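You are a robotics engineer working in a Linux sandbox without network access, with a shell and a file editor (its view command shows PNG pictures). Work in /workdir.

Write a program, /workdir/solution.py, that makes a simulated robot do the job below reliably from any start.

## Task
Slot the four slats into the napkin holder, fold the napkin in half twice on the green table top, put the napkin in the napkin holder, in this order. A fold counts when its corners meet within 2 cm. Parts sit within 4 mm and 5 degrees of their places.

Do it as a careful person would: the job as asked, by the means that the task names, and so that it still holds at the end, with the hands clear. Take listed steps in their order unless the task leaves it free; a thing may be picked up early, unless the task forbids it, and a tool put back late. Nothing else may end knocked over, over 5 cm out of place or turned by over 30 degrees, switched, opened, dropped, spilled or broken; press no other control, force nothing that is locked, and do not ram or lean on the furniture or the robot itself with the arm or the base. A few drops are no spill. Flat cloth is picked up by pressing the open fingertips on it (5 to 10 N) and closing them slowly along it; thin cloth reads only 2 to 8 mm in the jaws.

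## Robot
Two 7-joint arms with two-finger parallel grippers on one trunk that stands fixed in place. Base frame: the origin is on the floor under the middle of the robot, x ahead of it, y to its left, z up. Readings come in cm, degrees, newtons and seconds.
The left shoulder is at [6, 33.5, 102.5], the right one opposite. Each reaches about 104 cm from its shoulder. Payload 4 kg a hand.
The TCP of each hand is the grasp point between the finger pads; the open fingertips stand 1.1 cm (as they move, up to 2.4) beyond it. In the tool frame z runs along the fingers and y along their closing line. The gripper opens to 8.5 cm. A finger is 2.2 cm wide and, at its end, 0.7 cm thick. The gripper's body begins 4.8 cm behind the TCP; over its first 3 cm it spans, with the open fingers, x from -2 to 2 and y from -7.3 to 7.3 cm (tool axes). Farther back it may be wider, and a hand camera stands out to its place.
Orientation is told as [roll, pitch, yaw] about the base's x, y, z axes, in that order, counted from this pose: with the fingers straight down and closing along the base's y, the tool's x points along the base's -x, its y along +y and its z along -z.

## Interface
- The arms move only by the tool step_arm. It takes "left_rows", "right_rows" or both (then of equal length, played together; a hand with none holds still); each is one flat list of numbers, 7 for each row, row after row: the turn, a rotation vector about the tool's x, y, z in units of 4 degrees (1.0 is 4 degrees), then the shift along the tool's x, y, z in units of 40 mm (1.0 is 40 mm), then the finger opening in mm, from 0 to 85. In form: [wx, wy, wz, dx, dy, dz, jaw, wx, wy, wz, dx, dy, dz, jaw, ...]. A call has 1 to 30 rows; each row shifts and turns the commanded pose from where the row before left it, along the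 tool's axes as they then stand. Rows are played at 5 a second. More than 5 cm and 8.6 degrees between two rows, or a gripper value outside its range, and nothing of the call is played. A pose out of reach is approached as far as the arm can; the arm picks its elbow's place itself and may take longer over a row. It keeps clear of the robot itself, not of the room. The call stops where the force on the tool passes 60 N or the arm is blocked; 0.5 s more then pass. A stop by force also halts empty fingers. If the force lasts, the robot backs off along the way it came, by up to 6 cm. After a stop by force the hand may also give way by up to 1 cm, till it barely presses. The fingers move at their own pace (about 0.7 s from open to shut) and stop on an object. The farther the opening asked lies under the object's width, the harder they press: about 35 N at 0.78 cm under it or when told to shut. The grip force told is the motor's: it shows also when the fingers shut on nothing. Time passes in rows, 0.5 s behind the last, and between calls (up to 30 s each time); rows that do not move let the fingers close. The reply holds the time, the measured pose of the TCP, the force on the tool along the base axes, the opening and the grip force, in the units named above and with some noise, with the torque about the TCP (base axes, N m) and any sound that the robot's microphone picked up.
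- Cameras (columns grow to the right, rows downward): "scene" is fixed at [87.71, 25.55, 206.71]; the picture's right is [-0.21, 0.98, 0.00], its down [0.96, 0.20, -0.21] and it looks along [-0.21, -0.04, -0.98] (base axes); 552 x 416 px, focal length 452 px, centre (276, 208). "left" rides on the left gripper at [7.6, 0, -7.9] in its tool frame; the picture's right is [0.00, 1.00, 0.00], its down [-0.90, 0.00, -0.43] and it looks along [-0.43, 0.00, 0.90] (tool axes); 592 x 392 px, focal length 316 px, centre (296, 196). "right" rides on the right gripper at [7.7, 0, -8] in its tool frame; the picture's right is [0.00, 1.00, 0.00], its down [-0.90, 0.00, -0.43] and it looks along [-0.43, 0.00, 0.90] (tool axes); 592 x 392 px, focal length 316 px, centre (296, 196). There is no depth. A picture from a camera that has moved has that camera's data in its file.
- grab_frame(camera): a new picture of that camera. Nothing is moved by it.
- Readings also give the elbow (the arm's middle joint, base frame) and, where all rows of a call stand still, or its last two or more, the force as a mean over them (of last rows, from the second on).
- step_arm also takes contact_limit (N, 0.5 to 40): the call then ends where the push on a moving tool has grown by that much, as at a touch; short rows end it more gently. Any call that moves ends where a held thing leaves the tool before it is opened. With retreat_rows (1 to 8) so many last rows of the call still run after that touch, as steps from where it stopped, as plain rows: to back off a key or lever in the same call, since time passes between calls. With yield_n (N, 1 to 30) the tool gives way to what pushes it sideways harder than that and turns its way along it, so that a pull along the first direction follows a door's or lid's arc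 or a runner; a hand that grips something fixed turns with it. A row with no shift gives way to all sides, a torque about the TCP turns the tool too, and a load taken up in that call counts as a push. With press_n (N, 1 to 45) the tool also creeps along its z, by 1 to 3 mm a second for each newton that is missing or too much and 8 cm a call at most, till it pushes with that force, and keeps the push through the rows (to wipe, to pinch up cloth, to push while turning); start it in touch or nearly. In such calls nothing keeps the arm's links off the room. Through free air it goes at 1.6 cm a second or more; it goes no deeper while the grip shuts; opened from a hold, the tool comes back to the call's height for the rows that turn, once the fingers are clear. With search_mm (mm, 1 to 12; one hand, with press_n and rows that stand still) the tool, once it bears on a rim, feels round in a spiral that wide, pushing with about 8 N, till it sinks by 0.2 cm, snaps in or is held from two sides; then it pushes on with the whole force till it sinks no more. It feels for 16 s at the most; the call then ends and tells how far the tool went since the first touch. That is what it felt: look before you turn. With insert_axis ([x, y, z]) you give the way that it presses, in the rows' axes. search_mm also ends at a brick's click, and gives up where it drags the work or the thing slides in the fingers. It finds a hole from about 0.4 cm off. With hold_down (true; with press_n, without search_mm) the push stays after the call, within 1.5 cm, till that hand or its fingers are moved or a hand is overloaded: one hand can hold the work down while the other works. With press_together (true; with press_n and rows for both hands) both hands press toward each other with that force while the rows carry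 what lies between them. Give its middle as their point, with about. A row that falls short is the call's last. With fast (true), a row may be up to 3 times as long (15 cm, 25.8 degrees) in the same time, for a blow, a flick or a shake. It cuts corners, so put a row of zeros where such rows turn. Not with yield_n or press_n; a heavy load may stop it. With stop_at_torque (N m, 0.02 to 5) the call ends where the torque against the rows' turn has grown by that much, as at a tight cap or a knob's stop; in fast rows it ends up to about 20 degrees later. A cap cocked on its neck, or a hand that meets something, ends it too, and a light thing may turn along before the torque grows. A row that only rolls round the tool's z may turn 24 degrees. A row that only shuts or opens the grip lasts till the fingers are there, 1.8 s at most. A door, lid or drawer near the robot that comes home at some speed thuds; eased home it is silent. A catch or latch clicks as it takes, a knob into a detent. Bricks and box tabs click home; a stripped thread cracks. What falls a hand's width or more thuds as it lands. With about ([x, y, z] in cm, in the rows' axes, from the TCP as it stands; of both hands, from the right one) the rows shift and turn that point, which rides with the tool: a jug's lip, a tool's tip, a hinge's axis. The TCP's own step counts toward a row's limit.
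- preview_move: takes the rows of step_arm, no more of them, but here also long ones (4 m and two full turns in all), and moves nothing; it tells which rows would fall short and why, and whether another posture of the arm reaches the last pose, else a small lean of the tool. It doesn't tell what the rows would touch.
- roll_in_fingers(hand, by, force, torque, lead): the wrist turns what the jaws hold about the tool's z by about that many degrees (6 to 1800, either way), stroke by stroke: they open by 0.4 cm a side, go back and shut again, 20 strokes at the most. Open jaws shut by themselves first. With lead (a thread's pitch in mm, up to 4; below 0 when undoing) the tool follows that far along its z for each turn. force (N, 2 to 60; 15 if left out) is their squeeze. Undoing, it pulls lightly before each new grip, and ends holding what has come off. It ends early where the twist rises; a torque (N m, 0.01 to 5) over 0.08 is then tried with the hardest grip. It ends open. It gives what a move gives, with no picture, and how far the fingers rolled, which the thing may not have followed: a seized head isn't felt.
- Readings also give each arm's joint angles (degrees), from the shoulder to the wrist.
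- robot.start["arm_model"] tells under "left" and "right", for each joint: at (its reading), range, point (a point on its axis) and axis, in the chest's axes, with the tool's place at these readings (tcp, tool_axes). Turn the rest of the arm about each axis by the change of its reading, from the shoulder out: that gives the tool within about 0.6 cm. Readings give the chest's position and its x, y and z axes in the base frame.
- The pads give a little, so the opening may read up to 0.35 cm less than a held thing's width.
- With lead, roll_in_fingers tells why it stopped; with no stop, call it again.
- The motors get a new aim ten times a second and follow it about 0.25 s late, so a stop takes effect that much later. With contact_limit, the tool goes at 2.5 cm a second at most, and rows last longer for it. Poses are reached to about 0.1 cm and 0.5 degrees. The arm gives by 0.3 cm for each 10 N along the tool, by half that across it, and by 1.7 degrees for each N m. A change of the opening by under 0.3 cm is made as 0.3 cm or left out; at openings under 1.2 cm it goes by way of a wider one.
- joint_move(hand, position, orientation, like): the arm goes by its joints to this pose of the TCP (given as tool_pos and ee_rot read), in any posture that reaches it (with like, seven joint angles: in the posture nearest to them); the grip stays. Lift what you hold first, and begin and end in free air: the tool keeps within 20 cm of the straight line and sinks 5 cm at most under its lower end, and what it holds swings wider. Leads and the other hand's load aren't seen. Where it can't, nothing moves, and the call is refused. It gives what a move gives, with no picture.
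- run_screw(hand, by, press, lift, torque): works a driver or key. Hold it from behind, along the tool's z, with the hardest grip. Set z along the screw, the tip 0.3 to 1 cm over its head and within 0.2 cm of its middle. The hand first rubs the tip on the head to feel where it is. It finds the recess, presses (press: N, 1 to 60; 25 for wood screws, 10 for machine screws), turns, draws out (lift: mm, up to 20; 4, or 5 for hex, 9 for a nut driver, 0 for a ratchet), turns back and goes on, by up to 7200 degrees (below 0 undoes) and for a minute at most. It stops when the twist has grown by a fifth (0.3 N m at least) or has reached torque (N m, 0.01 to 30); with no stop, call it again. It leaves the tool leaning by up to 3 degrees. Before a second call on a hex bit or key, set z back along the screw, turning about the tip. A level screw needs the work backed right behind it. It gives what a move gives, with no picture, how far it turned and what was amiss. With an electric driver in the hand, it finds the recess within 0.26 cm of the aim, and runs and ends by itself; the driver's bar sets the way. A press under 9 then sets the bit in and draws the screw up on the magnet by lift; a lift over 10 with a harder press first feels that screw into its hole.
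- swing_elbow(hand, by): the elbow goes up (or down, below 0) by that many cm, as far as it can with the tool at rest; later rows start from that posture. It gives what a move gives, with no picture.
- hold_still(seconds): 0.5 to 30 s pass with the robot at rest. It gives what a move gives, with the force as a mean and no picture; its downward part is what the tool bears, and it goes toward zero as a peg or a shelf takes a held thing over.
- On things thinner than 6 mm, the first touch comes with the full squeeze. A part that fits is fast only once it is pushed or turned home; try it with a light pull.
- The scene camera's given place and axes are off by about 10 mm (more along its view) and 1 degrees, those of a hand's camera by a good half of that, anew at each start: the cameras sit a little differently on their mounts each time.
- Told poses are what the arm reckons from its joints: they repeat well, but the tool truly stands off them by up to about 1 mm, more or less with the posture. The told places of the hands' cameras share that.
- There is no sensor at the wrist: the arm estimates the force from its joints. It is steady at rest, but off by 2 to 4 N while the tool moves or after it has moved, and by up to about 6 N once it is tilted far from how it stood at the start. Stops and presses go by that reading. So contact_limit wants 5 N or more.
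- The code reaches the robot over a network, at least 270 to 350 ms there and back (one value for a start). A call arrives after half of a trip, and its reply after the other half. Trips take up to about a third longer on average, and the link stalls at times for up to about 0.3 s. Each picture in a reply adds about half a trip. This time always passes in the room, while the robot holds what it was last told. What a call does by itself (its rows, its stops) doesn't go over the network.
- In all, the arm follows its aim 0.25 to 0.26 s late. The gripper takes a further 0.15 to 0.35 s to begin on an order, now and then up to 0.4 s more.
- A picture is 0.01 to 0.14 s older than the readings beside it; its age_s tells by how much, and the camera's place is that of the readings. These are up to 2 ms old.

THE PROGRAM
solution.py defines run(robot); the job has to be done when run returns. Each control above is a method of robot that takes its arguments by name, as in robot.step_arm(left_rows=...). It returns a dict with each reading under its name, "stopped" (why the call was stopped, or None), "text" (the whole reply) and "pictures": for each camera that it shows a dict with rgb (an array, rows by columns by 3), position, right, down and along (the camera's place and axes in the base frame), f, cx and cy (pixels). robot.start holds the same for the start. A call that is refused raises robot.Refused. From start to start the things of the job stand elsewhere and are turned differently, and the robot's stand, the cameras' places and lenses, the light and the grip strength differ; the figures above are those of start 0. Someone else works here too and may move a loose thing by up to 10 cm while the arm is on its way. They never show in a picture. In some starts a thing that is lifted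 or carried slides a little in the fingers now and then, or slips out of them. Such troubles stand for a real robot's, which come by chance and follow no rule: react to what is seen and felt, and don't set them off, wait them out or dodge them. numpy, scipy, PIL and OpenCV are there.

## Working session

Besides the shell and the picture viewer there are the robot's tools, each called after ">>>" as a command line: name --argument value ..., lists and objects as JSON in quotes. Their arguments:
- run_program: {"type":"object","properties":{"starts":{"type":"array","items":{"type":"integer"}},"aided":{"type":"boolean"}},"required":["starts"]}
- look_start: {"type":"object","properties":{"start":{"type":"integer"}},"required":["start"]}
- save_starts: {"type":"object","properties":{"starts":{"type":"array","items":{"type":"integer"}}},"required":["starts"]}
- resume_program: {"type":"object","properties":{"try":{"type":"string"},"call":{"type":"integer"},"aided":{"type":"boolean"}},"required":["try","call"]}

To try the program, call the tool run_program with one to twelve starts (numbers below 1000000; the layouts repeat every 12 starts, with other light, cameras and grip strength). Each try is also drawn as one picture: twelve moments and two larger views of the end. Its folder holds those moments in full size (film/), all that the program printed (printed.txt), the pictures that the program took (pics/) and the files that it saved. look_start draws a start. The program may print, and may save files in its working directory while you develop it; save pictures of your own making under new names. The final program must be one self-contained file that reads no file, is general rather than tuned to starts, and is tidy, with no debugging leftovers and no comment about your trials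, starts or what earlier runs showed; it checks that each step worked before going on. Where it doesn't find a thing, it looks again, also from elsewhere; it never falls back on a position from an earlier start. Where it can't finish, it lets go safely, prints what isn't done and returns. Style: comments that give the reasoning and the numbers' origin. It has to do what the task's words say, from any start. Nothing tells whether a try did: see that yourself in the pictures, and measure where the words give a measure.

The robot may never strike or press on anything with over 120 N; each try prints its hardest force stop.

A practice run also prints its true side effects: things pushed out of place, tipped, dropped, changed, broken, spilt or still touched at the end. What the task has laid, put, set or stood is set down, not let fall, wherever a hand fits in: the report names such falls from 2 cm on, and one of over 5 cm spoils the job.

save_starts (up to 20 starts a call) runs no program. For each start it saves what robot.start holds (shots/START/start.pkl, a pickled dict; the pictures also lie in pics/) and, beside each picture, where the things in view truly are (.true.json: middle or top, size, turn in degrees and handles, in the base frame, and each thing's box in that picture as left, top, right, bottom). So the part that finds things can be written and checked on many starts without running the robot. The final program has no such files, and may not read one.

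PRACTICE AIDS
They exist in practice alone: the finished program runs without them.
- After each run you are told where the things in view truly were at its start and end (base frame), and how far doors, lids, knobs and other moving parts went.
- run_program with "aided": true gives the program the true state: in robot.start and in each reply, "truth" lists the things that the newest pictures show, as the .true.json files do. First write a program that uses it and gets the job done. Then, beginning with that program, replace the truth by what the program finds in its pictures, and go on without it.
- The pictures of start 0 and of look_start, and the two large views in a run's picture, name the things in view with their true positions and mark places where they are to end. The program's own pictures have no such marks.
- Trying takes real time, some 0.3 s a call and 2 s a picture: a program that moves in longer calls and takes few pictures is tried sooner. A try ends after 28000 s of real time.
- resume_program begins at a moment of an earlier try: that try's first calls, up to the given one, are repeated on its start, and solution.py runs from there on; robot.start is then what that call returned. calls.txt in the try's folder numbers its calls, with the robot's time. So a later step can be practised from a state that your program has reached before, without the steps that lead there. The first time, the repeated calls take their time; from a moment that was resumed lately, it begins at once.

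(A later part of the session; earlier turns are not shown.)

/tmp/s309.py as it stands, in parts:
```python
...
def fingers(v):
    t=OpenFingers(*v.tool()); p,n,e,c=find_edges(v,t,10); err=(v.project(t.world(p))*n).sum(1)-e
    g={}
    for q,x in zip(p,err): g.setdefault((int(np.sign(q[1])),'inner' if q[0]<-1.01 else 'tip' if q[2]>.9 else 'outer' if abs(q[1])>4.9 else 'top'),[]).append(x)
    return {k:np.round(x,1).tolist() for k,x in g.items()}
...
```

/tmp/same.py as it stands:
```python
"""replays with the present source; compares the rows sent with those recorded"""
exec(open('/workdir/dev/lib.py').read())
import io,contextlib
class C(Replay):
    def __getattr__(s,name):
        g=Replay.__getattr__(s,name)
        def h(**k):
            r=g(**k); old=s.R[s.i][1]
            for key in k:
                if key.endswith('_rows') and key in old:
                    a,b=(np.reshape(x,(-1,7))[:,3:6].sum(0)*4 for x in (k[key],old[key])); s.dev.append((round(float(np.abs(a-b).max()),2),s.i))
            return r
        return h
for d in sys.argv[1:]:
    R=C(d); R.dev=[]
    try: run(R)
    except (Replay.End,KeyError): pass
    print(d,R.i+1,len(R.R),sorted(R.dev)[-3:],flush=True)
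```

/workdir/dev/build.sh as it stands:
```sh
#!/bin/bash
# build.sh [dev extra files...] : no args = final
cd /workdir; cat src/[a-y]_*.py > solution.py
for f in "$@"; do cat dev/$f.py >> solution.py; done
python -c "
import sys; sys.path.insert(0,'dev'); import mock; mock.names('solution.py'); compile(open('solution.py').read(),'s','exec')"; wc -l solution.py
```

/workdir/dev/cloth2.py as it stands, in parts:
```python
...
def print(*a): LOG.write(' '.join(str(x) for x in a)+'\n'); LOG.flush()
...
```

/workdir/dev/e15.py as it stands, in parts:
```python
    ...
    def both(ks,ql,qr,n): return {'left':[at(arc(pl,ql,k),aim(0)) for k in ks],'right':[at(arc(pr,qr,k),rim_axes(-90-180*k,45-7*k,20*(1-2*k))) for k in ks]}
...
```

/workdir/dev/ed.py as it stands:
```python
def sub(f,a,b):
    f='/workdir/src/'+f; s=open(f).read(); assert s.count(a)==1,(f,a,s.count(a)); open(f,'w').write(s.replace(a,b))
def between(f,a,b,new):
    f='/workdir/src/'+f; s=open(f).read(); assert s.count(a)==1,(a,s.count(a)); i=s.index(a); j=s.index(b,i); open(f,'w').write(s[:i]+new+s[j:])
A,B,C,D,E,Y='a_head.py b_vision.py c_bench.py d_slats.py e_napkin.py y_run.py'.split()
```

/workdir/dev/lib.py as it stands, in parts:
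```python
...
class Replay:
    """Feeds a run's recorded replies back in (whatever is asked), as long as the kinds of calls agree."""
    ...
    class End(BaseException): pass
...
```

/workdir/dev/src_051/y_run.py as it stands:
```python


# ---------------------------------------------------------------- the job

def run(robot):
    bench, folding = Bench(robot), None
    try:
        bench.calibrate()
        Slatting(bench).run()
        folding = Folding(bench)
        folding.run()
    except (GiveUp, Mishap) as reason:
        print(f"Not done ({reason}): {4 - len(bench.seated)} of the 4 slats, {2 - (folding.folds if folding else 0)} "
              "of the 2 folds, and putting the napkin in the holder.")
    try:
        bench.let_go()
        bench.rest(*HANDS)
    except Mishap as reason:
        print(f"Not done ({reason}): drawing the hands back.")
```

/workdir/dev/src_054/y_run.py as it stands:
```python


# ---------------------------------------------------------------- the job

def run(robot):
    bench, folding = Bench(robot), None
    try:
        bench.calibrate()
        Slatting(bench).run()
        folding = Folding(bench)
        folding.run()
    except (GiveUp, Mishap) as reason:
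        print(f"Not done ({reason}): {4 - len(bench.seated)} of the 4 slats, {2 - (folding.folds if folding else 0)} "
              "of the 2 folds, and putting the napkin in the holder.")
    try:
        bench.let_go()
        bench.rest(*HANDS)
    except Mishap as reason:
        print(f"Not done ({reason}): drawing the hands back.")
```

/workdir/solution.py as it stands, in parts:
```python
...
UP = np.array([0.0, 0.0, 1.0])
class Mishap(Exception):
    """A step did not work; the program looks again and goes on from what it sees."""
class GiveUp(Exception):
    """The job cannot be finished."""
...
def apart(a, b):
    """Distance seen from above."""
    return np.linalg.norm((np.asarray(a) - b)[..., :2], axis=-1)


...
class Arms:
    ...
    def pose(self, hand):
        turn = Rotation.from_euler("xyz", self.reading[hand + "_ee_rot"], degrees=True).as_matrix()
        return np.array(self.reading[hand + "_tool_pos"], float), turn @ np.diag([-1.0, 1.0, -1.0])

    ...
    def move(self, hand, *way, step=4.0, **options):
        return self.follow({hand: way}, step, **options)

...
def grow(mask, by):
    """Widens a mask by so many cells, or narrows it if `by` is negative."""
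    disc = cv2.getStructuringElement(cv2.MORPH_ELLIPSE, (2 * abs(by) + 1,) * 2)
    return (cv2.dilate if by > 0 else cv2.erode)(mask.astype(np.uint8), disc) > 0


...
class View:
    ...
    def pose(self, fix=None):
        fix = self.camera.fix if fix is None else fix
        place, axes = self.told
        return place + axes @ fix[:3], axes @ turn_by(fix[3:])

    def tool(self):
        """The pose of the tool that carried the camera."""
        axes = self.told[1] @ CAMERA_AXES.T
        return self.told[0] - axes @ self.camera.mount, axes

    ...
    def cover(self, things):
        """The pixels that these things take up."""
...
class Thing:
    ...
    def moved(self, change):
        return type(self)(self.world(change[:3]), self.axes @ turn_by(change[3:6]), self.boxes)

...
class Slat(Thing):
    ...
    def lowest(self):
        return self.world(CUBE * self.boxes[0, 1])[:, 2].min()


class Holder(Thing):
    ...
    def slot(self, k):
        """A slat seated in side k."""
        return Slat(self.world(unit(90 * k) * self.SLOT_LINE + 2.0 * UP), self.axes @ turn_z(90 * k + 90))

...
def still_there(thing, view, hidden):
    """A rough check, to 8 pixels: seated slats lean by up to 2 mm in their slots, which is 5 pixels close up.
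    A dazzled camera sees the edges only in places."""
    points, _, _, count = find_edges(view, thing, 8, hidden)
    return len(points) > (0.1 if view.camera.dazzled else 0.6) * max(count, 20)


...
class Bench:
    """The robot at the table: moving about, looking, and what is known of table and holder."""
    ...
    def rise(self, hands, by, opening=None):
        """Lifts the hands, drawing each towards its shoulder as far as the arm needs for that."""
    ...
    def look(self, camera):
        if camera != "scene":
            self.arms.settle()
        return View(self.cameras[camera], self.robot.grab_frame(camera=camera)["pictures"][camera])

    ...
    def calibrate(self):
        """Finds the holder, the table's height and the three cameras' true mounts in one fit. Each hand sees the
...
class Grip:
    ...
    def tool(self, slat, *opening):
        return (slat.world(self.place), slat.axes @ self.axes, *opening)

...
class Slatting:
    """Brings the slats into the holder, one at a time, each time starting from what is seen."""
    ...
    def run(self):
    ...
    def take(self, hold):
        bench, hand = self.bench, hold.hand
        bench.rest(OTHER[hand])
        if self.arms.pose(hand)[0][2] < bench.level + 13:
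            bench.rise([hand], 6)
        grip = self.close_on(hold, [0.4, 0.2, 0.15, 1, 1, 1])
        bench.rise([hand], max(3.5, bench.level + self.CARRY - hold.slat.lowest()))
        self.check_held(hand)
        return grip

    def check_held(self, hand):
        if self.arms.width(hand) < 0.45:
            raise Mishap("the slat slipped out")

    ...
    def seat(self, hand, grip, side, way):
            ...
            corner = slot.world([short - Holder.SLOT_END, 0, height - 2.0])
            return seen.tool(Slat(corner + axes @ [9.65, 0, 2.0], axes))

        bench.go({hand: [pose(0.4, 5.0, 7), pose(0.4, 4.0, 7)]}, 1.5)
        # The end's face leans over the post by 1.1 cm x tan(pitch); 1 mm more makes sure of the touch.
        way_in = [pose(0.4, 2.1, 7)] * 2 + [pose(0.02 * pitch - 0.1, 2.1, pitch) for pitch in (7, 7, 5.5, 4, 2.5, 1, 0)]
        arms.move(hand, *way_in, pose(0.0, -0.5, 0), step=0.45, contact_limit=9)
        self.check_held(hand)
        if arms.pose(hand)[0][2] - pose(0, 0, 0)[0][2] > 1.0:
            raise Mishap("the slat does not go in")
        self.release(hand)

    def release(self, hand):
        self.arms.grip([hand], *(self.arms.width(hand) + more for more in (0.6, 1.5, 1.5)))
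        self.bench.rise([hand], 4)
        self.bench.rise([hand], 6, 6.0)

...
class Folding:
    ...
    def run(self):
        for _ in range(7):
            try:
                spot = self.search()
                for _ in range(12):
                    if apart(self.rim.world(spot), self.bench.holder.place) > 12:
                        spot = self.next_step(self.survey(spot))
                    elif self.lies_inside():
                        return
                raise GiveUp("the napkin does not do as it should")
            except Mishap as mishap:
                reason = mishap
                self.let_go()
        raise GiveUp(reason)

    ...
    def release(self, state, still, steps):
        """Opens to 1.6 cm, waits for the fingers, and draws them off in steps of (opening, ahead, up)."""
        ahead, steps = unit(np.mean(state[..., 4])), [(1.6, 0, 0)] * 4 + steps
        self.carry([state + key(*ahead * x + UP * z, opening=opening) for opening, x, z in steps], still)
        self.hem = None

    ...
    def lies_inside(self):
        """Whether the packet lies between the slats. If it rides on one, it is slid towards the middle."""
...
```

View /workdir/z.png

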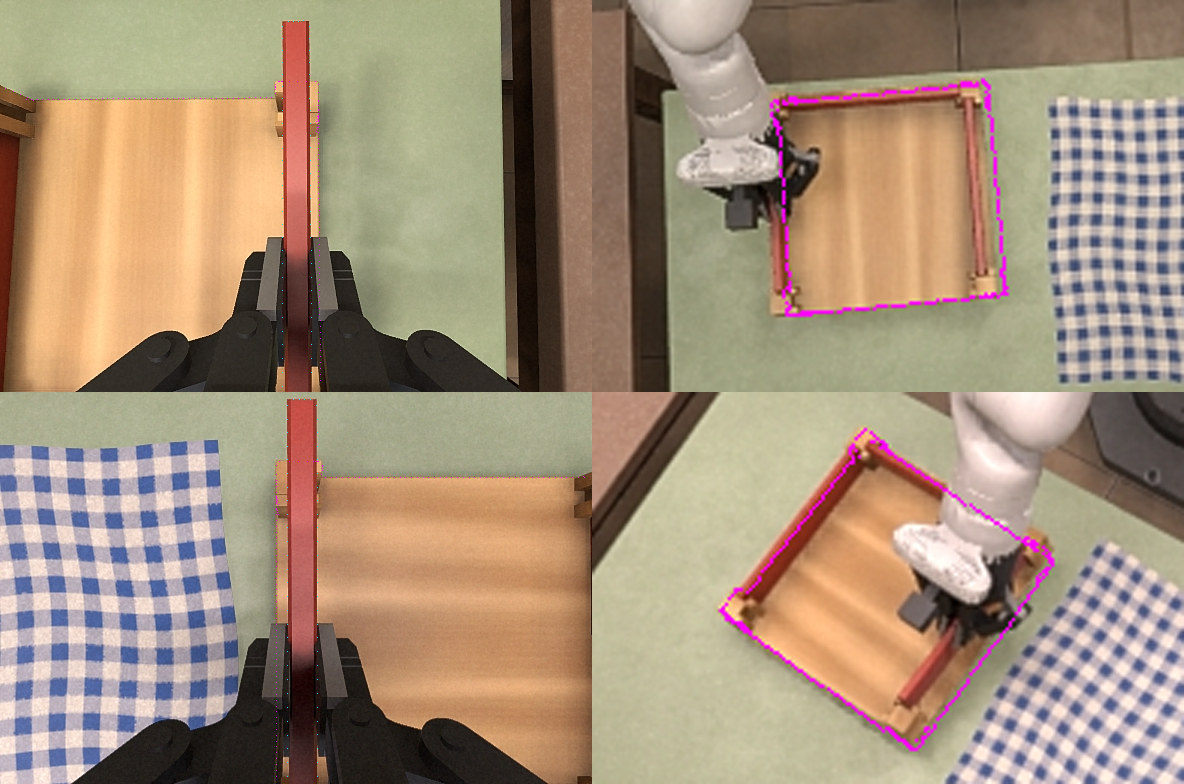

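```bash
cd /workdir; export OMP_NUM_THREADS=1 OPENBLAS_NUM_THREADS=1; cp -r src dev/src_057; python - <<'E'
exec(open('dev/ed.py').read())
sub(D,'''        bench.rise([hand], max(3.5, bench.level + self.CARRY - hold.slat.lowest()))
        self.check_held(hand)
        return grip
''','''        self.lift(hand)
        return grip

    def lift(self, hand):
        """Lifts the held slat to carrying height. One that is wedged between the posts takes the light holder along;
        both then go back down, with a push that sends the slat home."""
        bench, arms, grip = self.bench, self.arms, self.grips[hand]
        place, axes = arms.pose(hand)
        slat = grip.slat((place, axes))
        bench.rise([hand], max(3.5, bench.level + self.CARRY - slat.lowest()))
        self.check_held(hand)
        slots = [bench.holder.slot(k) for k in range(4)]
        if any(apart(slat.place, slot.place) < 1 and abs(slat.axes[:, 0] @ slot.axes[:, 0]) > 0.97 for slot in slots):
            view = bench.look(hand)
            if not still_there(bench.holder, view, grow(view.cover([grip.slat(view.tool())]) | view.dark, 2)):
                arms.move(hand, (place + 1.5 * UP, axes), step=1.0)
                arms.move(hand, (place - 2.0 * UP, axes), step=0.45, contact_limit=18)
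                self.release(hand)
                raise Mishap("a slat is stuck in the holder")
''')
sub(D,'''        if arms.pose(hand)[0][2] - pose(0, 0, 0)[0][2] > 1.0:
            raise Mishap("the slat does not go in")
''','''        # With an end resting on a post, the hand stays at least 2.6 cm high. Lower down the slat is in both slots, and
        # either binds there or has sunk in the fingers; one more push settles both.
        high = arms.pose(hand)[0][2] - pose(0, 0, 0)[0][2]
        if high > 2.2:
            self.lift(hand)
            raise Mishap("the slat does not go in")
        if high > 0.6:
            arms.move(hand, pose(0.0, -0.5, 0), step=0.3, contact_limit=10)
''')
sub(E,'''                    elif self.lies_inside():
''','''                    elif self.folds < 2:
                        raise GiveUp("the holder stands on the napkin")
                    elif self.lies_inside():
''')
E
dev/build.sh; awk 'length>120' solution.py | wc -l
for r in 038_start30 039_start39 042_start16 052_start109 052_start135 053_start108 053_start109 053_start115; do echo "== $r"; grep -B5 "does not go in" runs/$r/log.txt | grep -E " mv " | tail -2 | cut -c1-170; done
python dev/pf.py 057/314 all 790 900 3 480
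```

```text
1828 solution.py
0
== 038_start30
 214  461.0     mv 3 r[76.59,-17.18,84.09][28,27,14] F[-1.5,0.6,1.5] w0.88 j[-14,25,31]
 215  464.9     mv 19 r[76.67,-17.16,81.21][28,21,11] F[-1.4,2.5,2.3] w0.92 j[-12,34,28] contact_limit=9 ## stopped in row 16 (right hand): the force on the tool changed 
== 039_start39
 268  610.8     mv 3 l[67.88,-17.34,84.19][-27,32,-17] F[-3.0,-0.2,1.8] w0.88 j[56,33,-52]
 269  615.4     mv 19 l[68.24,-17.38,80.19][-28,27,-14] F[-1.8,-0.2,2.0] w0.88 j[51,39,-43] contact_limit=9 ## stopped in row 19 (left hand): the force on the tool change
== 042_start16
 136  314.7       mv 3 r[62.7,-18.67,84.3][-56,21,-30] F[2.4,0.6,-3.2] w0.87 j[-28,49,-63]
 137  318.5       mv 19 r[62.74,-18.48,81.61][-55,17,-25] F[3.0,0.5,-1.4] w0.87 j[-31,49,-59] contact_limit=9 ## stopped in row 15 (right hand): the force on the tool cha
== 052_start109
 185  437.1     mv 3 l[68.52,-18.27,84.37][18,49,16] F[0.4,-0.9,-2.5] w0.86 j[2,61,-79]
 186  441.5     mv 19 l[68.67,-18.33,80.83][18,42,14] F[-1.8,-1.1,-0.4] w0.86 j[-1,63,-76] contact_limit=9 ## stopped in row 18 (left hand): the force on the tool changed
== 052_start135
  56  138.5     mv 3 l[63.8,-3.38,83.88][-118,-17,-32] F[-0.2,-4.0,-1.1] w0.88 j[10,79,92]
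  57  142.4     mv 19 l[63.91,-3.13,81.17][-117,-13,-27] F[2.1,-1.5,2.4] w0.88 j[15,74,89] contact_limit=9 ## stopped in row 15 (left hand): the force on the tool changed
== 053_start108
  57  137.0     mv 3 l[76.6,-7.56,84.34][-73,11,-35] F[0.6,0.1,0.3] w0.89 j[-8,53,60]
  58  141.4     mv 19 l[76.73,-7.9,80.75][-74,9,-29] F[0.4,-2.1,1.7] w0.89 j[-5,59,56] contact_limit=9 ## stopped in row 18 (left hand): the force on the tool changed by 
== 053_start109
 205  484.8     mv 3 l[58.11,-10.41,84.3][-72,12,-35] F[-1.5,-1.7,-2.1] w0.86 j[-19,19,62]
 206  488.9     mv 19 l[58.26,-10.51,81.36][-72,9,-29] F[-1.4,-1.1,1.6] w0.86 j[-19,26,58] contact_limit=9 ## stopped in row 16 (left hand): the force on the tool changed
== 053_start115
 117  270.8     mv 3 l[71.61,-21.79,84.42][-15,38,-10] F[1.0,0.7,0.0] w0.88 j[6,38,-39]
 118  274.9     mv 19 l[71.77,-21.88,81.33][-15,32,-8] F[0.3,2.2,0.8] w0.92 j[4,49,-35] contact_limit=9 ## stopped in row 16 (left hand): the force on the tool changed by
2
```

View /workdir/z.png

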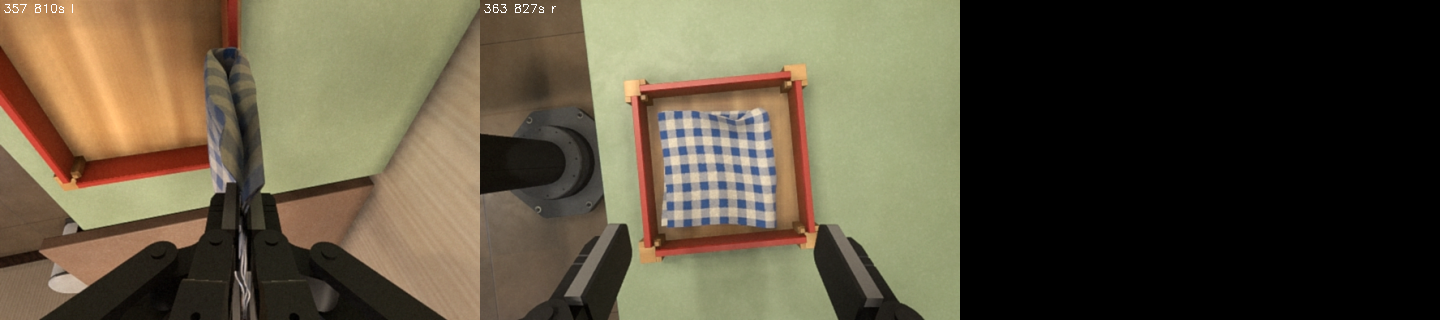

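```bash
cd /workdir; export OMP_NUM_THREADS=1 OPENBLAS_NUM_THREADS=1; python - <<'E'
exec(open('dev/ed.py').read())
sub(D,'''        # With an end resting on a post, the hand stays at least 2.6 cm high. Lower down the slat is in both slots, and
        # either binds there or has sunk in the fingers; one more push settles both.
''','''        # An end that lands on a post stops the hand about 2 cm high. Lower down, the slat may be in both slots and only
        # bind there or have sunk in the fingers. It gets one more push, and the next picture tells whether it is home.
''')
sub(D,"if high > 2.2:","if high > 1.95:")
E
dev/build.sh; awk 'length>120' solution.py | wc -l
cat > /tmp/sm.py <<'E'
exec(open('/workdir/dev/lib.py').read())
# replay up to a failed seating; the extra look gets the picture taken just before it, with the holder as it was / shifted
for shift in (0,3):
    R=Replay('053_start115'); b=Bench(R); b.calibrate(); S=Slatting(b); last=[]; _l=b.look; _lift=S.lift; calls=[]
    def look(c): last.append(_l(c)); return last[-1]
    b.look=look
    def lift(hand):
        if R.i<110: return _lift(hand)
        b.look=lambda c:last[-1]; b.holder=b.holder.moved([0,0,shift,0,0,0])
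        b.arms.call=lambda n,**k:calls.append((n,{x:v for x,v in k.items() if 'rows' not in x}))
        try: _lift(hand); print(shift,'lifted clean',R.i)
        except Mishap as m: print(shift,m,calls)
        raise Replay.End()
    S.lift=lift
    try: S.run()
    except Replay.End as e: print('end',R.i,e)
E
python /tmp/sm.py & python /tmp/same.py 053_start160; wait
```

```text
1828 solution.py
0
053_start160 295 295 [(0.04, 214), (0.1, 249), (0.1, 250)]
0 lifted clean 112
end 112 
3 lifted clean 112
end 112 
```

```bash
cd /workdir; export OMP_NUM_THREADS=1 OPENBLAS_NUM_THREADS=1; sed -i 's/R.i<110/R.i<117/' /tmp/sm.py; sed 's/(0,3)/(0,)/' /tmp/sm.py > /tmp/sm0.py; sed 's/(0,3)/(-4,)/' /tmp/sm.py > /tmp/sm1.py; python /tmp/sm0.py & python /tmp/sm1.py; wait; cat src/[a-y]_*.py | cmp - solution.py && echo clean
```

```text
0 lifted clean 118
end 118 
-4 a slat is stuck in the holder [('step_arm', {}), ('step_arm', {}), ('step_arm', {'contact_limit': 18}), ('step_arm', {}), ('step_arm', {}), ('step_arm', {})]
end 118 
clean
```

>>> run_program --starts '[317,323,324,325,326,327,328,329,330,331,332,333]'

```text
start 317: the program ran to its end; ended at 891 s after 391 calls; force stops 0; side effects: none; picture: runs/058_start317/film.png
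truly, at the start (base frame, cm): napkin holder middle [64.1, -9.2, 76.1], turned 2.0 degrees; side slat middle [57.2, 52.9, 76.6], turned -73.0 degrees; side slat middle [60.4, 53.9, 76.6], turned -73.0 degrees; side slat middle [63.7, 54.9, 76.6], turned -73.0 degrees; side slat middle [66.9, 55.9, 76.6], turned -73.0 degrees; napkin middle [70.3, 25.0, 74.0], its own corners [[53.8, 41.9, 74.1], [53.6, 9.5, 74.1], [85.9, 8.7, 74.1], [86.1, 41.0, 74.1]], 100% lying open; green table top top [79.8, 25.0, 74.0], turned -90.0 degrees; napkin holder top [64.1, -9.2, 75.0], turned 2.0 degrees; slotted block middle [62.1, 54.4, 74.9], turned -73.0 degrees
truly, at the end (base frame, cm): napkin holder middle [63.8, -9.3, 76.1], turned 2.0 degrees; side slat middle [63.5, 1.1, 77.0], turned -178.0 degrees; side slat middle [53.4, -9.5, 77.0], turned 92.0 degrees; side slat middle [74.2, -9.1, 77.0], turned 92.0 degrees; side slat middle [64.1, -19.7, 77.0], turned -178.0 degrees; napkin middle [62.7, -9.6, 75.4], its own corners [[55.4, -17.3, 75.1], [55.2, -17.5, 75.2], [55.3, -17.6, 75.3], [55.6, -16.9, 75.1]], 28% lying open; green table top top [79.8, 25.0, 74.0], turned -90.0 degrees; napkin holder top [63.8, -9.3, 75.0], turned 2.0 degrees; blue cased muffin middle [48.3, -61.5, 77.1], turned -129.0 degrees; red cased muffin middle [48.3, -69.5, 77.1], turned 106.0 degrees; green cased muffin middle [56.3, -61.5, 77.1], turned 12.0 degrees; blue cased muffin middle [56.3, -69.5, 77.1], turned -113.0 degrees; slotted block middle [62.0, 54.4, 74.9], turned -73.0 degrees; green cased muffin middle [64.3, -61.5, 77.1], turned -160.0 degrees; muffin board middle [60.3, -69.5, 74.4], turned -90.0 degrees; red cased muffin middle [64.3, -69.5, 77.1], turned 90.0 degrees

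start 323: the program ran to its end; ended at 866 s after 381 calls; force stops 0; side effects: none; picture: runs/058_start323/film.png
truly, at the start (base frame, cm): napkin holder middle [69.6, -6.3, 76.1], turned -95.0 degrees; side slat middle [59.1, 57.8, 76.6], turned -88.0 degrees; side slat middle [62.4, 58.0, 76.6], turned -88.0 degrees; side slat middle [65.8, 58.1, 76.6], turned -88.0 degrees; side slat middle [69.2, 58.2, 76.6], turned -88.0 degrees; napkin middle [70.3, 25.0, 74.0], its own corners [[53.8, 41.9, 74.1], [53.6, 9.5, 74.1], [85.9, 8.7, 74.1], [86.1, 41.0, 74.1]], 100% lying open; green table top top [79.8, 25.0, 74.0], turned -90.0 degrees; napkin holder top [69.6, -6.3, 75.0], turned -95.0 degrees; slotted block middle [64.1, 58.0, 74.9], turned -88.0 degrees
truly, at the end (base frame, cm): napkin holder middle [69.3, -6.5, 76.1], turned -95.0 degrees; side slat middle [59.0, -5.5, 77.0], turned 85.0 degrees; side slat middle [68.4, -16.8, 77.0], turned -5.0 degrees; side slat middle [70.2, 3.9, 77.0], turned -5.0 degrees; side slat middle [79.7, -7.4, 77.0], turned 85.0 degrees; napkin middle [69.0, -6.5, 75.4], its own corners [[60.2, -12.4, 75.1], [60.5, -13.1, 75.2], [60.4, -13.1, 75.3], [60.5, -12.0, 75.1]], 27% lying open; green table top top [79.8, 25.0, 74.0], turned -90.0 degrees; napkin holder top [69.3, -6.5, 75.0], turned -95.0 degrees; blue cased muffin middle [48.3, -61.5, 77.1], turned -129.0 degrees; red cased muffin middle [48.3, -69.5, 77.1], turned 106.0 degrees; green cased muffin middle [56.3, -61.5, 77.1], turned 12.0 degrees; blue cased muffin middle [56.3, -69.5, 77.1], turned -113.0 degrees; green cased muffin middle [64.3, -61.5, 77.1], turned -160.0 degrees; slotted block middle [64.1, 58.0, 74.9], turned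 -88.0 degrees; muffin board middle [60.3, -69.5, 74.4], turned -90.0 degrees; red cased muffin middle [64.3, -69.5, 77.1], turned 90.0 degrees

start 324: the program ran to its end; ended at 704 s after 298 calls; force stops 0; side effects: none; picture: runs/058_start324/film.png
truly, at the start (base frame, cm): napkin holder middle [66.6, -10.3, 76.1], turned -163.0 degrees; side slat middle [60.1, 56.7, 76.6], turned -126.0 degrees; side slat middle [62.8, 54.7, 76.6], turned -126.0 degrees; side slat middle [65.6, 52.7, 76.6], turned -126.0 degrees; side slat middle [68.3, 50.7, 76.6], turned -126.0 degrees; napkin middle [67.0, 25.1, 74.0], its own corners [[51.0, 42.4, 74.1], [50.0, 10.1, 74.1], [82.2, 8.5, 74.1], [83.2, 40.8, 74.1]], 100% lying open; green table top top [79.8, 25.0, 74.0], turned -90.0 degrees; napkin holder top [66.6, -10.3, 75.0], turned -163.0 degrees; slotted block middle [64.2, 53.7, 74.9], turned -126.0 degrees
truly, at the end (base frame, cm): napkin holder middle [66.3, -10.3, 76.1], turned -163.0 degrees; side slat middle [76.3, -7.3, 77.0], turned 107.0 degrees; side slat middle [63.2, -0.4, 77.0], turned -163.0 degrees; side slat middle [56.4, -13.4, 77.0], turned 107.0 degrees; side slat middle [69.3, -20.3, 77.0], turned -163.0 degrees; napkin middle [66.0, -10.6, 75.4], its own corners [[60.5, -19.7, 75.2], [60.9, -20.0, 75.2], [60.9, -20.2, 75.3], [60.5, -19.4, 75.1]], 27% lying open; green table top top [79.8, 25.0, 74.0], turned -90.0 degrees; napkin holder top [66.3, -10.3, 75.0], turned -163.0 degrees; blue cased muffin middle [48.3, -61.5, 77.1], turned -129.0 degrees; red cased muffin middle [48.3, -69.5, 77.1], turned 106.0 degrees; green cased muffin middle [56.3, -61.5, 77.1], turned 12.0 degrees; blue cased muffin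 middle [56.3, -69.5, 77.1], turned -113.0 degrees; green cased muffin middle [64.3, -61.5, 77.1], turned -160.0 degrees; slotted block middle [64.1, 53.8, 74.9], turned -126.0 degrees; muffin board middle [60.3, -69.5, 74.4], turned -90.0 degrees; red cased muffin middle [64.3, -69.5, 77.1], turned 90.0 degrees

start 325: the program ran to its end; ended at 631 s after 265 calls; force stops 0; side effects: none; picture: runs/058_start325/film.png
truly, at the start (base frame, cm): napkin holder middle [68.3, -7.4, 76.1], turned 18.0 degrees; side slat middle [57.0, 60.3, 76.6], turned -104.0 degrees; side slat middle [60.3, 59.5, 76.6], turned -104.0 degrees; side slat middle [63.6, 58.7, 76.6], turned -104.0 degrees; side slat middle [66.9, 57.9, 76.6], turned -104.0 degrees; napkin middle [74.6, 28.8, 74.0], its own corners [[58.4, 45.9, 74.1], [57.7, 13.6, 74.1], [90.0, 12.3, 74.1], [90.6, 44.6, 74.1]], 100% lying open; green table top top [79.8, 30.0, 74.0], turned -90.0 degrees; napkin holder top [68.3, -7.4, 75.0], turned 18.0 degrees; slotted block middle [62.0, 59.1, 74.9], turned -104.0 degrees
truly, at the end (base frame, cm): napkin holder middle [68.1, -7.2, 76.1], turned 18.0 degrees; side slat middle [78.0, -4.0, 77.0], turned -72.0 degrees; side slat middle [64.8, 2.6, 77.0], turned 18.0 degrees; side slat middle [58.2, -10.6, 77.0], turned 109.0 degrees; side slat middle [71.5, -17.1, 77.0], turned -162.0 degrees; napkin middle [67.4, -7.8, 75.4], its own corners [[62.2, -17.4, 75.2], [62.5, -17.1, 75.3], [62.8, -17.5, 75.3], [62.3, -17.0, 75.1]], 27% lying open; green table top top [79.8, 30.0, 74.0], turned -90.0 degrees; napkin holder top [68.1, -7.2, 75.0], turned 18.0 degrees; blue cased muffin middle [48.3, -56.5, 77.1], turned -129.0 degrees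; red cased muffin middle [48.3, -64.5, 77.1], turned 106.0 degrees; green cased muffin middle [56.3, -56.5, 77.1], turned 12.0 degrees; blue cased muffin middle [56.3, -64.5, 77.1], turned -113.0 degrees; slotted block middle [61.9, 59.1, 74.9], turned -104.0 degrees; green cased muffin middle [64.3, -56.5, 77.1], turned -160.0 degrees; muffin board middle [60.3, -64.5, 74.4], turned -90.0 degrees; red cased muffin middle [64.3, -64.5, 77.1], turned 90.0 degrees

start 326: the program ran to its end; ended at 686 s after 294 calls; force stops 0; side effects: none; picture: runs/058_start326/film.png
truly, at the start (base frame, cm): napkin holder middle [67.8, -7.4, 76.1], turned 89.0 degrees; side slat middle [63.6, 58.1, 76.6], turned -122.0 degrees; side slat middle [66.5, 56.3, 76.6], turned -122.0 degrees; side slat middle [69.4, 54.5, 76.6], turned -122.0 degrees; side slat middle [72.3, 52.7, 76.6], turned -122.0 degrees; napkin middle [76.3, 25.7, 74.0], its own corners [[60.6, 43.4, 74.1], [58.9, 11.1, 74.1], [91.1, 8.8, 74.1], [92.9, 41.1, 74.1]], 100% lying open; green table top top [79.8, 25.0, 74.0], turned -90.0 degrees; napkin holder top [67.8, -7.4, 75.0], turned 89.0 degrees; slotted block middle [68.0, 55.4, 74.9], turned -122.0 degrees
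truly, at the end (base frame, cm): napkin holder middle [67.7, -7.6, 76.1], turned 88.0 degrees; side slat middle [68.1, 2.7, 77.0], turned 178.0 degrees; side slat middle [57.4, -7.4, 77.0], turned 88.0 degrees; side slat middle [67.5, -18.1, 77.0], turned 178.0 degrees; side slat middle [78.1, -8.0, 77.0], turned -92.0 degrees; napkin middle [66.8, -8.1, 75.4], its own corners [[59.1, -15.0, 75.1], [58.3, -15.0, 75.1], [58.4, -15.4, 75.1], [59.1, -14.2, 75.1]], 27% lying open; green table top top [79.8, 25.0, 74.0], turned -90.0 degrees; napkin holder top [67.7, -7.6, 75.0], turned 88.0 degrees; blue cased muffin middle [48.3, -61.5, 77.1], turned -129.0 degrees; red cased muffin middle [48.3, -69.5, 77.1], turned 106.0 degrees; green cased muffin middle [56.3, -61.5, 77.1], turned 12.0 degrees; blue cased muffin middle [56.3, -69.5, 77.1], turned -113.0 degrees; green cased muffin middle [64.3, -61.5, 77.1], turned -160.0 degrees; muffin board middle [60.3, -69.5, 74.4], turned -90.0 degrees; red cased muffin middle [64.3, -69.5, 77.1], turned 90.0 degrees; slotted block middle [67.9, 55.4, 74.9], turned -122.0 degrees

start 327: the program ran to its end; ended at 678 s after 293 calls; force stops 0; side effects: none; picture: runs/058_start327/film.png
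truly, at the start (base frame, cm): napkin holder middle [73.1, -8.3, 76.1], turned 152.0 degrees; side slat middle [64.3, 61.3, 76.6], turned -123.0 degrees; side slat middle [67.2, 59.4, 76.6], turned -123.0 degrees; side slat middle [70.0, 57.6, 76.6], turned -123.0 degrees; side slat middle [72.9, 55.8, 76.6], turned -123.0 degrees; napkin middle [70.3, 24.9, 74.0], its own corners [[53.8, 41.9, 74.1], [53.6, 9.5, 74.1], [85.9, 8.6, 74.1], [86.2, 41.0, 74.1]], 100% lying open; green table top top [79.8, 25.0, 74.0], turned -90.0 degrees; napkin holder top [73.1, -8.3, 75.0], turned 152.0 degrees
truly, at the end (base frame, cm): napkin holder middle [73.0, -8.3, 76.1], turned 151.0 degrees; side slat middle [63.9, -3.3, 77.0], turned 61.0 degrees; side slat middle [68.0, -17.5, 77.0], turned 151.0 degrees; side slat middle [78.0, 0.8, 77.0], turned 151.0 degrees; side slat middle [82.1, -13.4, 77.0], turned -119.0 degrees; napkin middle [72.4, -8.4, 75.4], its own corners [[62.0, -10.9, 75.2], [62.2, -11.0, 75.2], [62.0, -11.6, 75.3], [62.3, -10.6, 75.1]], 27% lying open; green table top top [79.8, 25.0, 74.0], turned -90.0 degrees; napkin holder top [73.0, -8.3, 75.0], turned 151.0 degrees; blue cased muffin middle [48.3, -61.5, 77.1], turned -129.0 degrees; red cased muffin middle [48.3, -69.5, 77.1], turned 106.0 degrees; green cased muffin middle [56.3, -61.5, 77.1], turned 12.0 degrees; blue cased muffin middle [56.3, -69.5, 77.1], turned -113.0 degrees; green cased muffin middle [64.3, -61.5, 77.1], turned -160.0 degrees; muffin board middle [60.3, -69.5, 74.4], turned -90.0 degrees; red cased muffin middle [64.3, -69.5, 77.1], turned 90.0 degrees; slotted block middle [68.6, 58.5, 74.9], turned -123.0 degrees

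start 328: the program ran to its end; ended at 718 s after 302 calls; force stops 0; side effects: none; picture: runs/058_start328/film.png
truly, at the start (base frame, cm): napkin holder middle [71.3, -13.0, 76.1], turned -146.0 degrees; side slat middle [58.3, 53.5, 76.6], turned -100.0 degrees; side slat middle [61.7, 52.9, 76.6], turned -100.0 degrees; side slat middle [65.0, 52.3, 76.6], turned -100.0 degrees; side slat middle [68.4, 51.7, 76.6], turned -100.0 degrees; napkin middle [74.4, 24.7, 74.0], its own corners [[56.8, 40.4, 74.1], [58.9, 8.2, 74.1], [91.1, 9.6, 74.1], [89.1, 41.8, 74.1]], 100% lying open; green table top top [79.8, 25.0, 74.0], turned -90.0 degrees; napkin holder top [71.3, -13.0, 75.0], turned -146.0 degrees; slotted block middle [63.3, 52.6, 74.9], turned -100.0 degrees
truly, at the end (base frame, cm): napkin holder middle [71.1, -13.0, 76.1], turned -146.0 degrees; side slat middle [79.7, -7.1, 77.0], turned -56.0 degrees; side slat middle [65.3, -4.4, 77.0], turned 34.0 degrees; side slat middle [62.6, -18.9, 77.0], turned -56.0 degrees; side slat middle [77.1, -21.5, 77.0], turned -145.0 degrees; napkin middle [70.7, -13.6, 75.4], its own corners [[68.1, -24.1, 75.1], [68.4, -24.1, 75.2], [68.6, -24.1, 75.3], [68.0, -23.2, 75.1]], 27% lying open; green table top top [79.8, 25.0, 74.0], turned -90.0 degrees; napkin holder top [71.1, -13.0, 75.0], turned -146.0 degrees; blue cased muffin middle [48.3, -61.5, 77.1], turned -129.0 degrees; red cased muffin middle [48.3, -69.5, 77.1], turned 106.0 degrees; green cased muffin middle [56.3, -61.5, 77.1], turned 12.0 degrees; blue cased muffin middle [56.3, -69.5, 77.1], turned -113.0 degrees; green cased muffin middle [64.3, -61.5, 77.1], turned -160.0 degrees; slotted block middle [63.5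, 52.6, 74.9], turned -101.0 degrees; muffin board middle [60.3, -69.5, 74.4], turned -90.0 degrees; red cased muffin middle [64.3, -69.5, 77.1], turned 90.0 degrees

start 329: the program ran to its end; ended at 629 s after 266 calls; force stops 0; side effects: none; picture: runs/058_start329/film.png
truly, at the start (base frame, cm): napkin holder middle [64.1, -9.2, 76.1], turned 2.0 degrees; side slat middle [57.2, 52.8, 76.6], turned -73.0 degrees; side slat middle [60.4, 53.8, 76.6], turned -73.0 degrees; side slat middle [63.7, 54.8, 76.6], turned -73.0 degrees; side slat middle [66.9, 55.8, 76.6], turned -73.0 degrees; napkin middle [70.3, 24.9, 74.0], its own corners [[53.8, 41.9, 74.1], [53.6, 9.5, 74.1], [85.9, 8.6, 74.1], [86.2, 41.0, 74.1]], 100% lying open; green table top top [79.8, 25.0, 74.0], turned -90.0 degrees; napkin holder top [64.1, -9.2, 75.0], turned 2.0 degrees; slotted block middle [62.1, 54.3, 74.9], turned -73.0 degrees
truly, at the end (base frame, cm): napkin holder middle [63.7, -8.9, 76.1], turned 2.0 degrees; side slat middle [63.3, 1.5, 77.0], turned -178.0 degrees; side slat middle [53.3, -9.3, 77.0], turned 92.0 degrees; side slat middle [64.1, -19.3, 77.0], turned -178.0 degrees; side slat middle [74.1, -8.5, 77.0], turned 92.0 degrees; napkin middle [63.3, -8.9, 75.4], its own corners [[55.7, -16.3, 75.1], [55.5, -16.7, 75.3], [55.7, -16.9, 75.3], [55.9, -15.9, 75.1]], 27% lying open; green table top top [79.8, 25.0, 74.0], turned -90.0 degrees; napkin holder top [63.7, -8.9, 75.0], turned 2.0 degrees; blue cased muffin middle [48.3, -61.5, 77.1], turned -129.0 degrees; red cased muffin middle [48.3, -69.5, 77.1], turned 106.0 degrees; green cased muffin middle [56.3, -61.5, 77.1], turned 12.0 degrees; blue cased muffin middle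 [56.3, -69.5, 77.1], turned -113.0 degrees; slotted block middle [61.8, 54.3, 74.9], turned -73.0 degrees; green cased muffin middle [64.3, -61.5, 77.1], turned -160.0 degrees; muffin board middle [60.3, -69.5, 74.4], turned -90.0 degrees; red cased muffin middle [64.3, -69.5, 77.1], turned 90.0 degrees

start 330: the program ran to its end; ended at 813 s after 355 calls; force stops 0; side effects: none; picture: runs/058_start330/film.png
truly, at the start (base frame, cm): napkin holder middle [70.8, -8.5, 76.1], turned 118.0 degrees; side slat middle [59.0, 52.9, 76.6], turned -70.0 degrees; side slat middle [62.2, 54.0, 76.6], turned -70.0 degrees; side slat middle [65.4, 55.1, 76.6], turned -70.0 degrees; side slat middle [68.6, 56.3, 76.6], turned -70.0 degrees; napkin middle [70.3, 25.0, 74.0], its own corners [[53.8, 41.9, 74.1], [53.6, 9.5, 74.1], [85.9, 8.7, 74.1], [86.1, 41.0, 74.1]], 100% lying open; green table top top [79.8, 25.0, 74.0], turned -90.0 degrees; napkin holder top [70.8, -8.5, 75.0], turned 118.0 degrees; slotted block middle [63.8, 54.6, 74.9], turned -70.0 degrees
truly, at the end (base frame, cm): napkin holder middle [70.7, -8.5, 76.1], turned 118.0 degrees; side slat middle [79.9, -3.6, 77.0], turned 118.0 degrees; side slat middle [65.8, 0.7, 77.0], turned -152.0 degrees; side slat middle [61.5, -13.4, 77.0], turned 118.0 degrees; side slat middle [75.7, -17.6, 77.0], turned -152.0 degrees; napkin middle [70.4, -9.0, 75.4], its own corners [[66.6, -18.8, 75.1], [66.8, -19.0, 75.2], [66.9, -19.1, 75.3], [66.5, -18.6, 75.1]], 27% lying open; green table top top [79.8, 25.0, 74.0], turned -90.0 degrees; napkin holder top [70.7, -8.5, 75.0], turned 118.0 degrees; blue cased muffin middle [48.3, -61.5, 77.1], turned -129.0 degrees; green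 cased muffin middle [56.3, -61.5, 77.1], turned 12.0 degrees; blue cased muffin middle [56.3, -69.5, 77.1], turned -113.0 degrees; green cased muffin middle [64.3, -61.5, 77.1], turned -160.0 degrees; slotted block middle [63.9, 54.6, 74.9], turned -70.0 degrees; muffin board middle [60.3, -69.5, 74.4], turned -90.0 degrees; red cased muffin middle [64.3, -69.5, 77.1], turned 90.0 degrees; blue cased muffin middle [64.3, -77.5, 77.1], turned 59.0 degrees

start 331: the program ran to its end; ended at 693 s after 294 calls; force stops 0; side effects: none; picture: runs/058_start331/film.png
truly, at the start (base frame, cm): napkin holder middle [74.7, -11.8, 76.1], turned 75.0 degrees; side slat middle [63.4, 54.6, 76.6], turned -97.0 degrees; side slat middle [66.8, 54.1, 76.6], turned -97.0 degrees; side slat middle [70.2, 53.7, 76.6], turned -97.0 degrees; side slat middle [73.5, 53.3, 76.6], turned -97.0 degrees; napkin middle [67.2, 26.1, 74.0], its own corners [[51.0, 43.3, 74.1], [50.3, 11.0, 74.1], [82.6, 9.7, 74.1], [83.2, 42.0, 74.1]], 100% lying open; green table top top [79.8, 25.0, 74.0], turned -90.0 degrees; napkin holder top [74.7, -11.8, 75.0], turned 75.0 degrees
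truly, at the end (base frame, cm): napkin holder middle [74.8, -11.9, 76.1], turned 75.0 degrees; side slat middle [77.6, -1.8, 77.0], turned -15.0 degrees; side slat middle [64.8, -9.1, 77.0], turned 75.0 degrees; side slat middle [72.1, -21.9, 77.0], turned 165.0 degrees; side slat middle [84.9, -14.7, 77.0], turned -105.0 degrees; napkin middle [74.4, -12.2, 75.5], its own corners [[64.8, -17.0, 75.1], [65.2, -17.2, 75.4], [65.2, -17.5, 75.5], [65.2, -17.0, 75.1]], 27% lying open; green table top top [79.8, 25.0, 74.0], turned -90.0 degrees; napkin holder top [74.8, -11.9, 75.0], turned 75.0 degrees; blue cased muffin middle [48.3, -61.5, 77.1], turned -129.0 degrees; red cased muffin middle [48.3, -69.5, 77.1], turned 106.0 degrees; green cased muffin middle [56.3, -61.5, 77.1], turned 12.0 degrees; blue cased muffin middle [56.3, -69.5, 77.1], turned -113.0 degrees; green cased muffin middle [64.3, -61.5, 77.1], turned -160.0 degrees; muffin board middle [60.3, -69.5, 74.4], turned -90.0 degrees; red cased muffin middle [64.3, -69.5, 77.1], turned 90.0 degrees; slotted block middle [68.5, 53.9, 74.9], turned -97.0 degrees

start 332: the program ran to its end; ended at 715 s after 312 calls; force stops 0; side effects: none; picture: runs/058_start332/film.png
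truly, at the start (base frame, cm): napkin holder middle [66.6, -6.0, 76.1], turned -89.0 degrees; side slat middle [64.2, 56.6, 76.6], turned -113.0 degrees; side slat middle [67.4, 55.3, 76.6], turned -113.0 degrees; side slat middle [70.5, 54.0, 76.6], turned -113.0 degrees; side slat middle [73.6, 52.7, 76.6], turned -113.0 degrees; napkin middle [74.4, 24.7, 74.0], its own corners [[57.2, 40.8, 74.1], [58.5, 8.6, 74.1], [90.8, 9.2, 74.1], [89.5, 41.5, 74.1]], 100% lying open; green table top top [79.8, 25.0, 74.0], turned -90.0 degrees; napkin holder top [66.6, -6.0, 75.0], turned -89.0 degrees
truly, at the end (base frame, cm): napkin holder middle [66.5, -6.4, 76.1], turned -90.0 degrees; side slat middle [66.5, 4.0, 77.0], turned -180.0 degrees; side slat middle [76.9, -6.4, 77.0], turned -90.0 degrees; side slat middle [56.1, -6.5, 77.0], turned 90.0 degrees; side slat middle [66.6, -16.8, 77.0], turned -180.0 degrees; napkin middle [66.1, -6.8, 75.4], its own corners [[58.2, -14.1, 75.1], [58.5, -14.2, 75.3], [58.5, -14.6, 75.3], [58.3, -13.5, 75.1]], 27% lying open; green table top top [79.8, 25.0, 74.0], turned -90.0 degrees; napkin holder top [66.5, -6.4, 75.0], turned -90.0 degrees; blue cased muffin middle [48.3, -61.5, 77.1], turned -129.0 degrees; green cased muffin middle [56.3, -61.5, 77.1], turned 12.0 degrees; green cased muffin middle [64.3, -61.5, 77.1], turned -160.0 degrees; muffin board middle [60.3, -69.5, 74.4], turned -90.0 degrees; slotted block middle [68.8, 54.8, 74.9], turned -115.0 degrees

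start 333: the program ran to its end; ended at 681 s after 299 calls; force stops 0; side effects: none; picture: runs/058_start333/film.png
truly, at the start (base frame, cm): napkin holder middle [72.5, -11.8, 76.1], turned -162.0 degrees; side slat middle [57.8, 57.2, 76.6], turned -74.0 degrees; side slat middle [61.1, 58.1, 76.6], turned -74.0 degrees; side slat middle [64.4, 59.1, 76.6], turned -74.0 degrees; side slat middle [67.6, 60.0, 76.6], turned -74.0 degrees; napkin middle [70.3, 25.0, 74.0], its own corners [[53.8, 41.9, 74.1], [53.6, 9.5, 74.1], [85.9, 8.7, 74.1], [86.1, 41.0, 74.1]], 100% lying open; green table top top [79.8, 25.0, 74.0], turned -90.0 degrees; napkin holder top [72.5, -11.8, 75.0], turned -162.0 degrees
truly, at the end (base frame, cm): napkin holder middle [72.2, -11.4, 76.1], turned -162.0 degrees; side slat middle [69.1, -1.4, 77.0], turned -162.0 degrees; side slat middle [62.4, -14.6, 77.0], turned 108.0 degrees; side slat middle [82.1, -8.2, 77.0], turned 108.0 degrees; side slat middle [75.4, -21.2, 77.0], turned -162.0 degrees; napkin middle [71.6, -11.8, 75.5], its own corners [[65.5, -20.5, 75.1], [66.2, -21.2, 76.1], [66.3, -21.1, 76.2], [66.6, -20.3, 75.1]], 27% lying open; green table top top [79.8, 25.0, 74.0], turned -90.0 degrees; napkin holder top [72.2, -11.4, 75.0], turned -162.0 degrees; blue cased muffin middle [48.3, -61.5, 77.1], turned -129.0 degrees; red cased muffin middle [48.3, -69.5, 77.1], turned 106.0 degrees; green cased muffin middle [56.3, -61.5, 77.1], turned 12.0 degrees; blue cased muffin middle [56.3, -69.5, 77.1], turned -113.0 degrees; green cased muffin middle [64.3, -61.5, 77.1], turned -160.0 degrees; slotted block middle [62.7, 58.6, 74.9], turned -74.0 degrees; muffin board middle [60.3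, -69.5, 74.4], turned -90.0 degrees; red cased muffin middle [64.3, -69.5, 77.1], turned 90.0 degrees
```

```bash
cd /workdir && cat src/[a-y]_*.py | cmp - solution.py && echo same && python -m py_compile solution.py && wc -l solution.py && ls -d */058* */*/058* 058* 2>/dev/null | head; sed -n 1,40p dev/pf.py
```

```text
same
1828 solution.py
runs/058_start317
runs/058_start323
runs/058_start324
runs/058_start325
runs/058_start326
runs/058_start327
runs/058_start328
runs/058_start329
runs/058_start330
runs/058_start331
"""pf.py RUN cam t0 t1 [cols] [w] [crop]: pictures of a final-build run between two robot times -> z.png"""
import sys,glob,cv2,numpy as np
d=glob.glob('/workdir/runs/'+sys.argv[1].replace('/','_start'))[0]; cam=sys.argv[2]; t0,t1=map(float,sys.argv[3:5])
cols=int(sys.argv[5]) if len(sys.argv)>5 else 6; W=int(sys.argv[6]) if len(sys.argv)>6 else 240
fs=[f for f in sorted(glob.glob(d+'/pics/*.png'),key=lambda f:int(f.split('/')[-1].split('_')[0])) if not f.split('/')[-1].startswith('000')]
calls=[(int(l.split()[0]),float(l.split()[1])) for l in open(d+'/calls.txt') if 'grab_frame' in l]
assert len(calls)==len(fs),(len(calls),len(fs))
ims=[]
for (c,t),f in zip(calls,fs):
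    if t0<=t<=t1 and (cam=='all' or cam in f.split('/')[-1] or cam=='hand' and 'scene' not in f):
        im=cv2.imread(f)
        if len(sys.argv)>7: x0,y0,x1,y1=map(int,sys.argv[7].split(',')); im=im[y0:y1,x0:x1]
        im=cv2.resize(im,(W,W*2//3),interpolation=cv2.INTER_AREA); cv2.putText(im,f'{c} {t:.0f}s {f.split("_")[-1][0]}',(3,12),0,.4,(255,255,255)); ims.append(im)
print(len(ims))
while len(ims)%cols: ims.append(ims[0]*0)
cv2.imwrite('/workdir/z.png',np.clip(np.vstack([np.hstack(ims[i:i+cols]) for i in range(0,len(ims),cols)])*1.15,0,255).astype(np.uint8))
```

```bash
cd /workdir && for d in runs/058_start*; do echo "$d  last: $(tail -1 $d/calls.txt | cut -c1-40)  printed: $(cat $d/printed.txt | tr '\n' ' ' | cut -c1-200)"; done; ls runs/058_start330; grep -il "thud\|left the tool\|leaves the tool" runs/058_start*/*.txt; head -5 runs/058_start330/calls.txt; for s in 317 323 330; do python dev/pf.py 058/$s scene 40 600 6 240; cp z.png z_$s.png; done
```

```text
runs/058_start317  last: 391 890.9 s step_arm  printed: 
runs/058_start323  last: 381 866.3 s step_arm  printed: 
runs/058_start324  last: 298 703.6 s step_arm  printed: 
runs/058_start325  last: 265 630.6 s step_arm  printed: 
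runs/058_start326  last: 294 685.4 s step_arm  printed: 
runs/058_start327  last: 293 678.3 s step_arm  printed: 
runs/058_start328  last: 302 718.2 s step_arm  printed: 
runs/058_start329  last: 266 629.0 s step_arm  printed: 
runs/058_start330  last: 355 813.0 s step_arm  printed: 
runs/058_start331  last: 294 693.1 s step_arm  printed: 
runs/058_start332  last: 312 714.7 s step_arm  printed: 
runs/058_start333  last: 299 680.5 s step_arm  printed: 
calls.txt
film
film.png
pics
printed.txt
solution.py
1 4.1 s step_arm
2 10.8 s step_arm
3 11.2 s grab_frame
4 17.9 s step_arm
5 19.2 s hold_still
13
13
15
```

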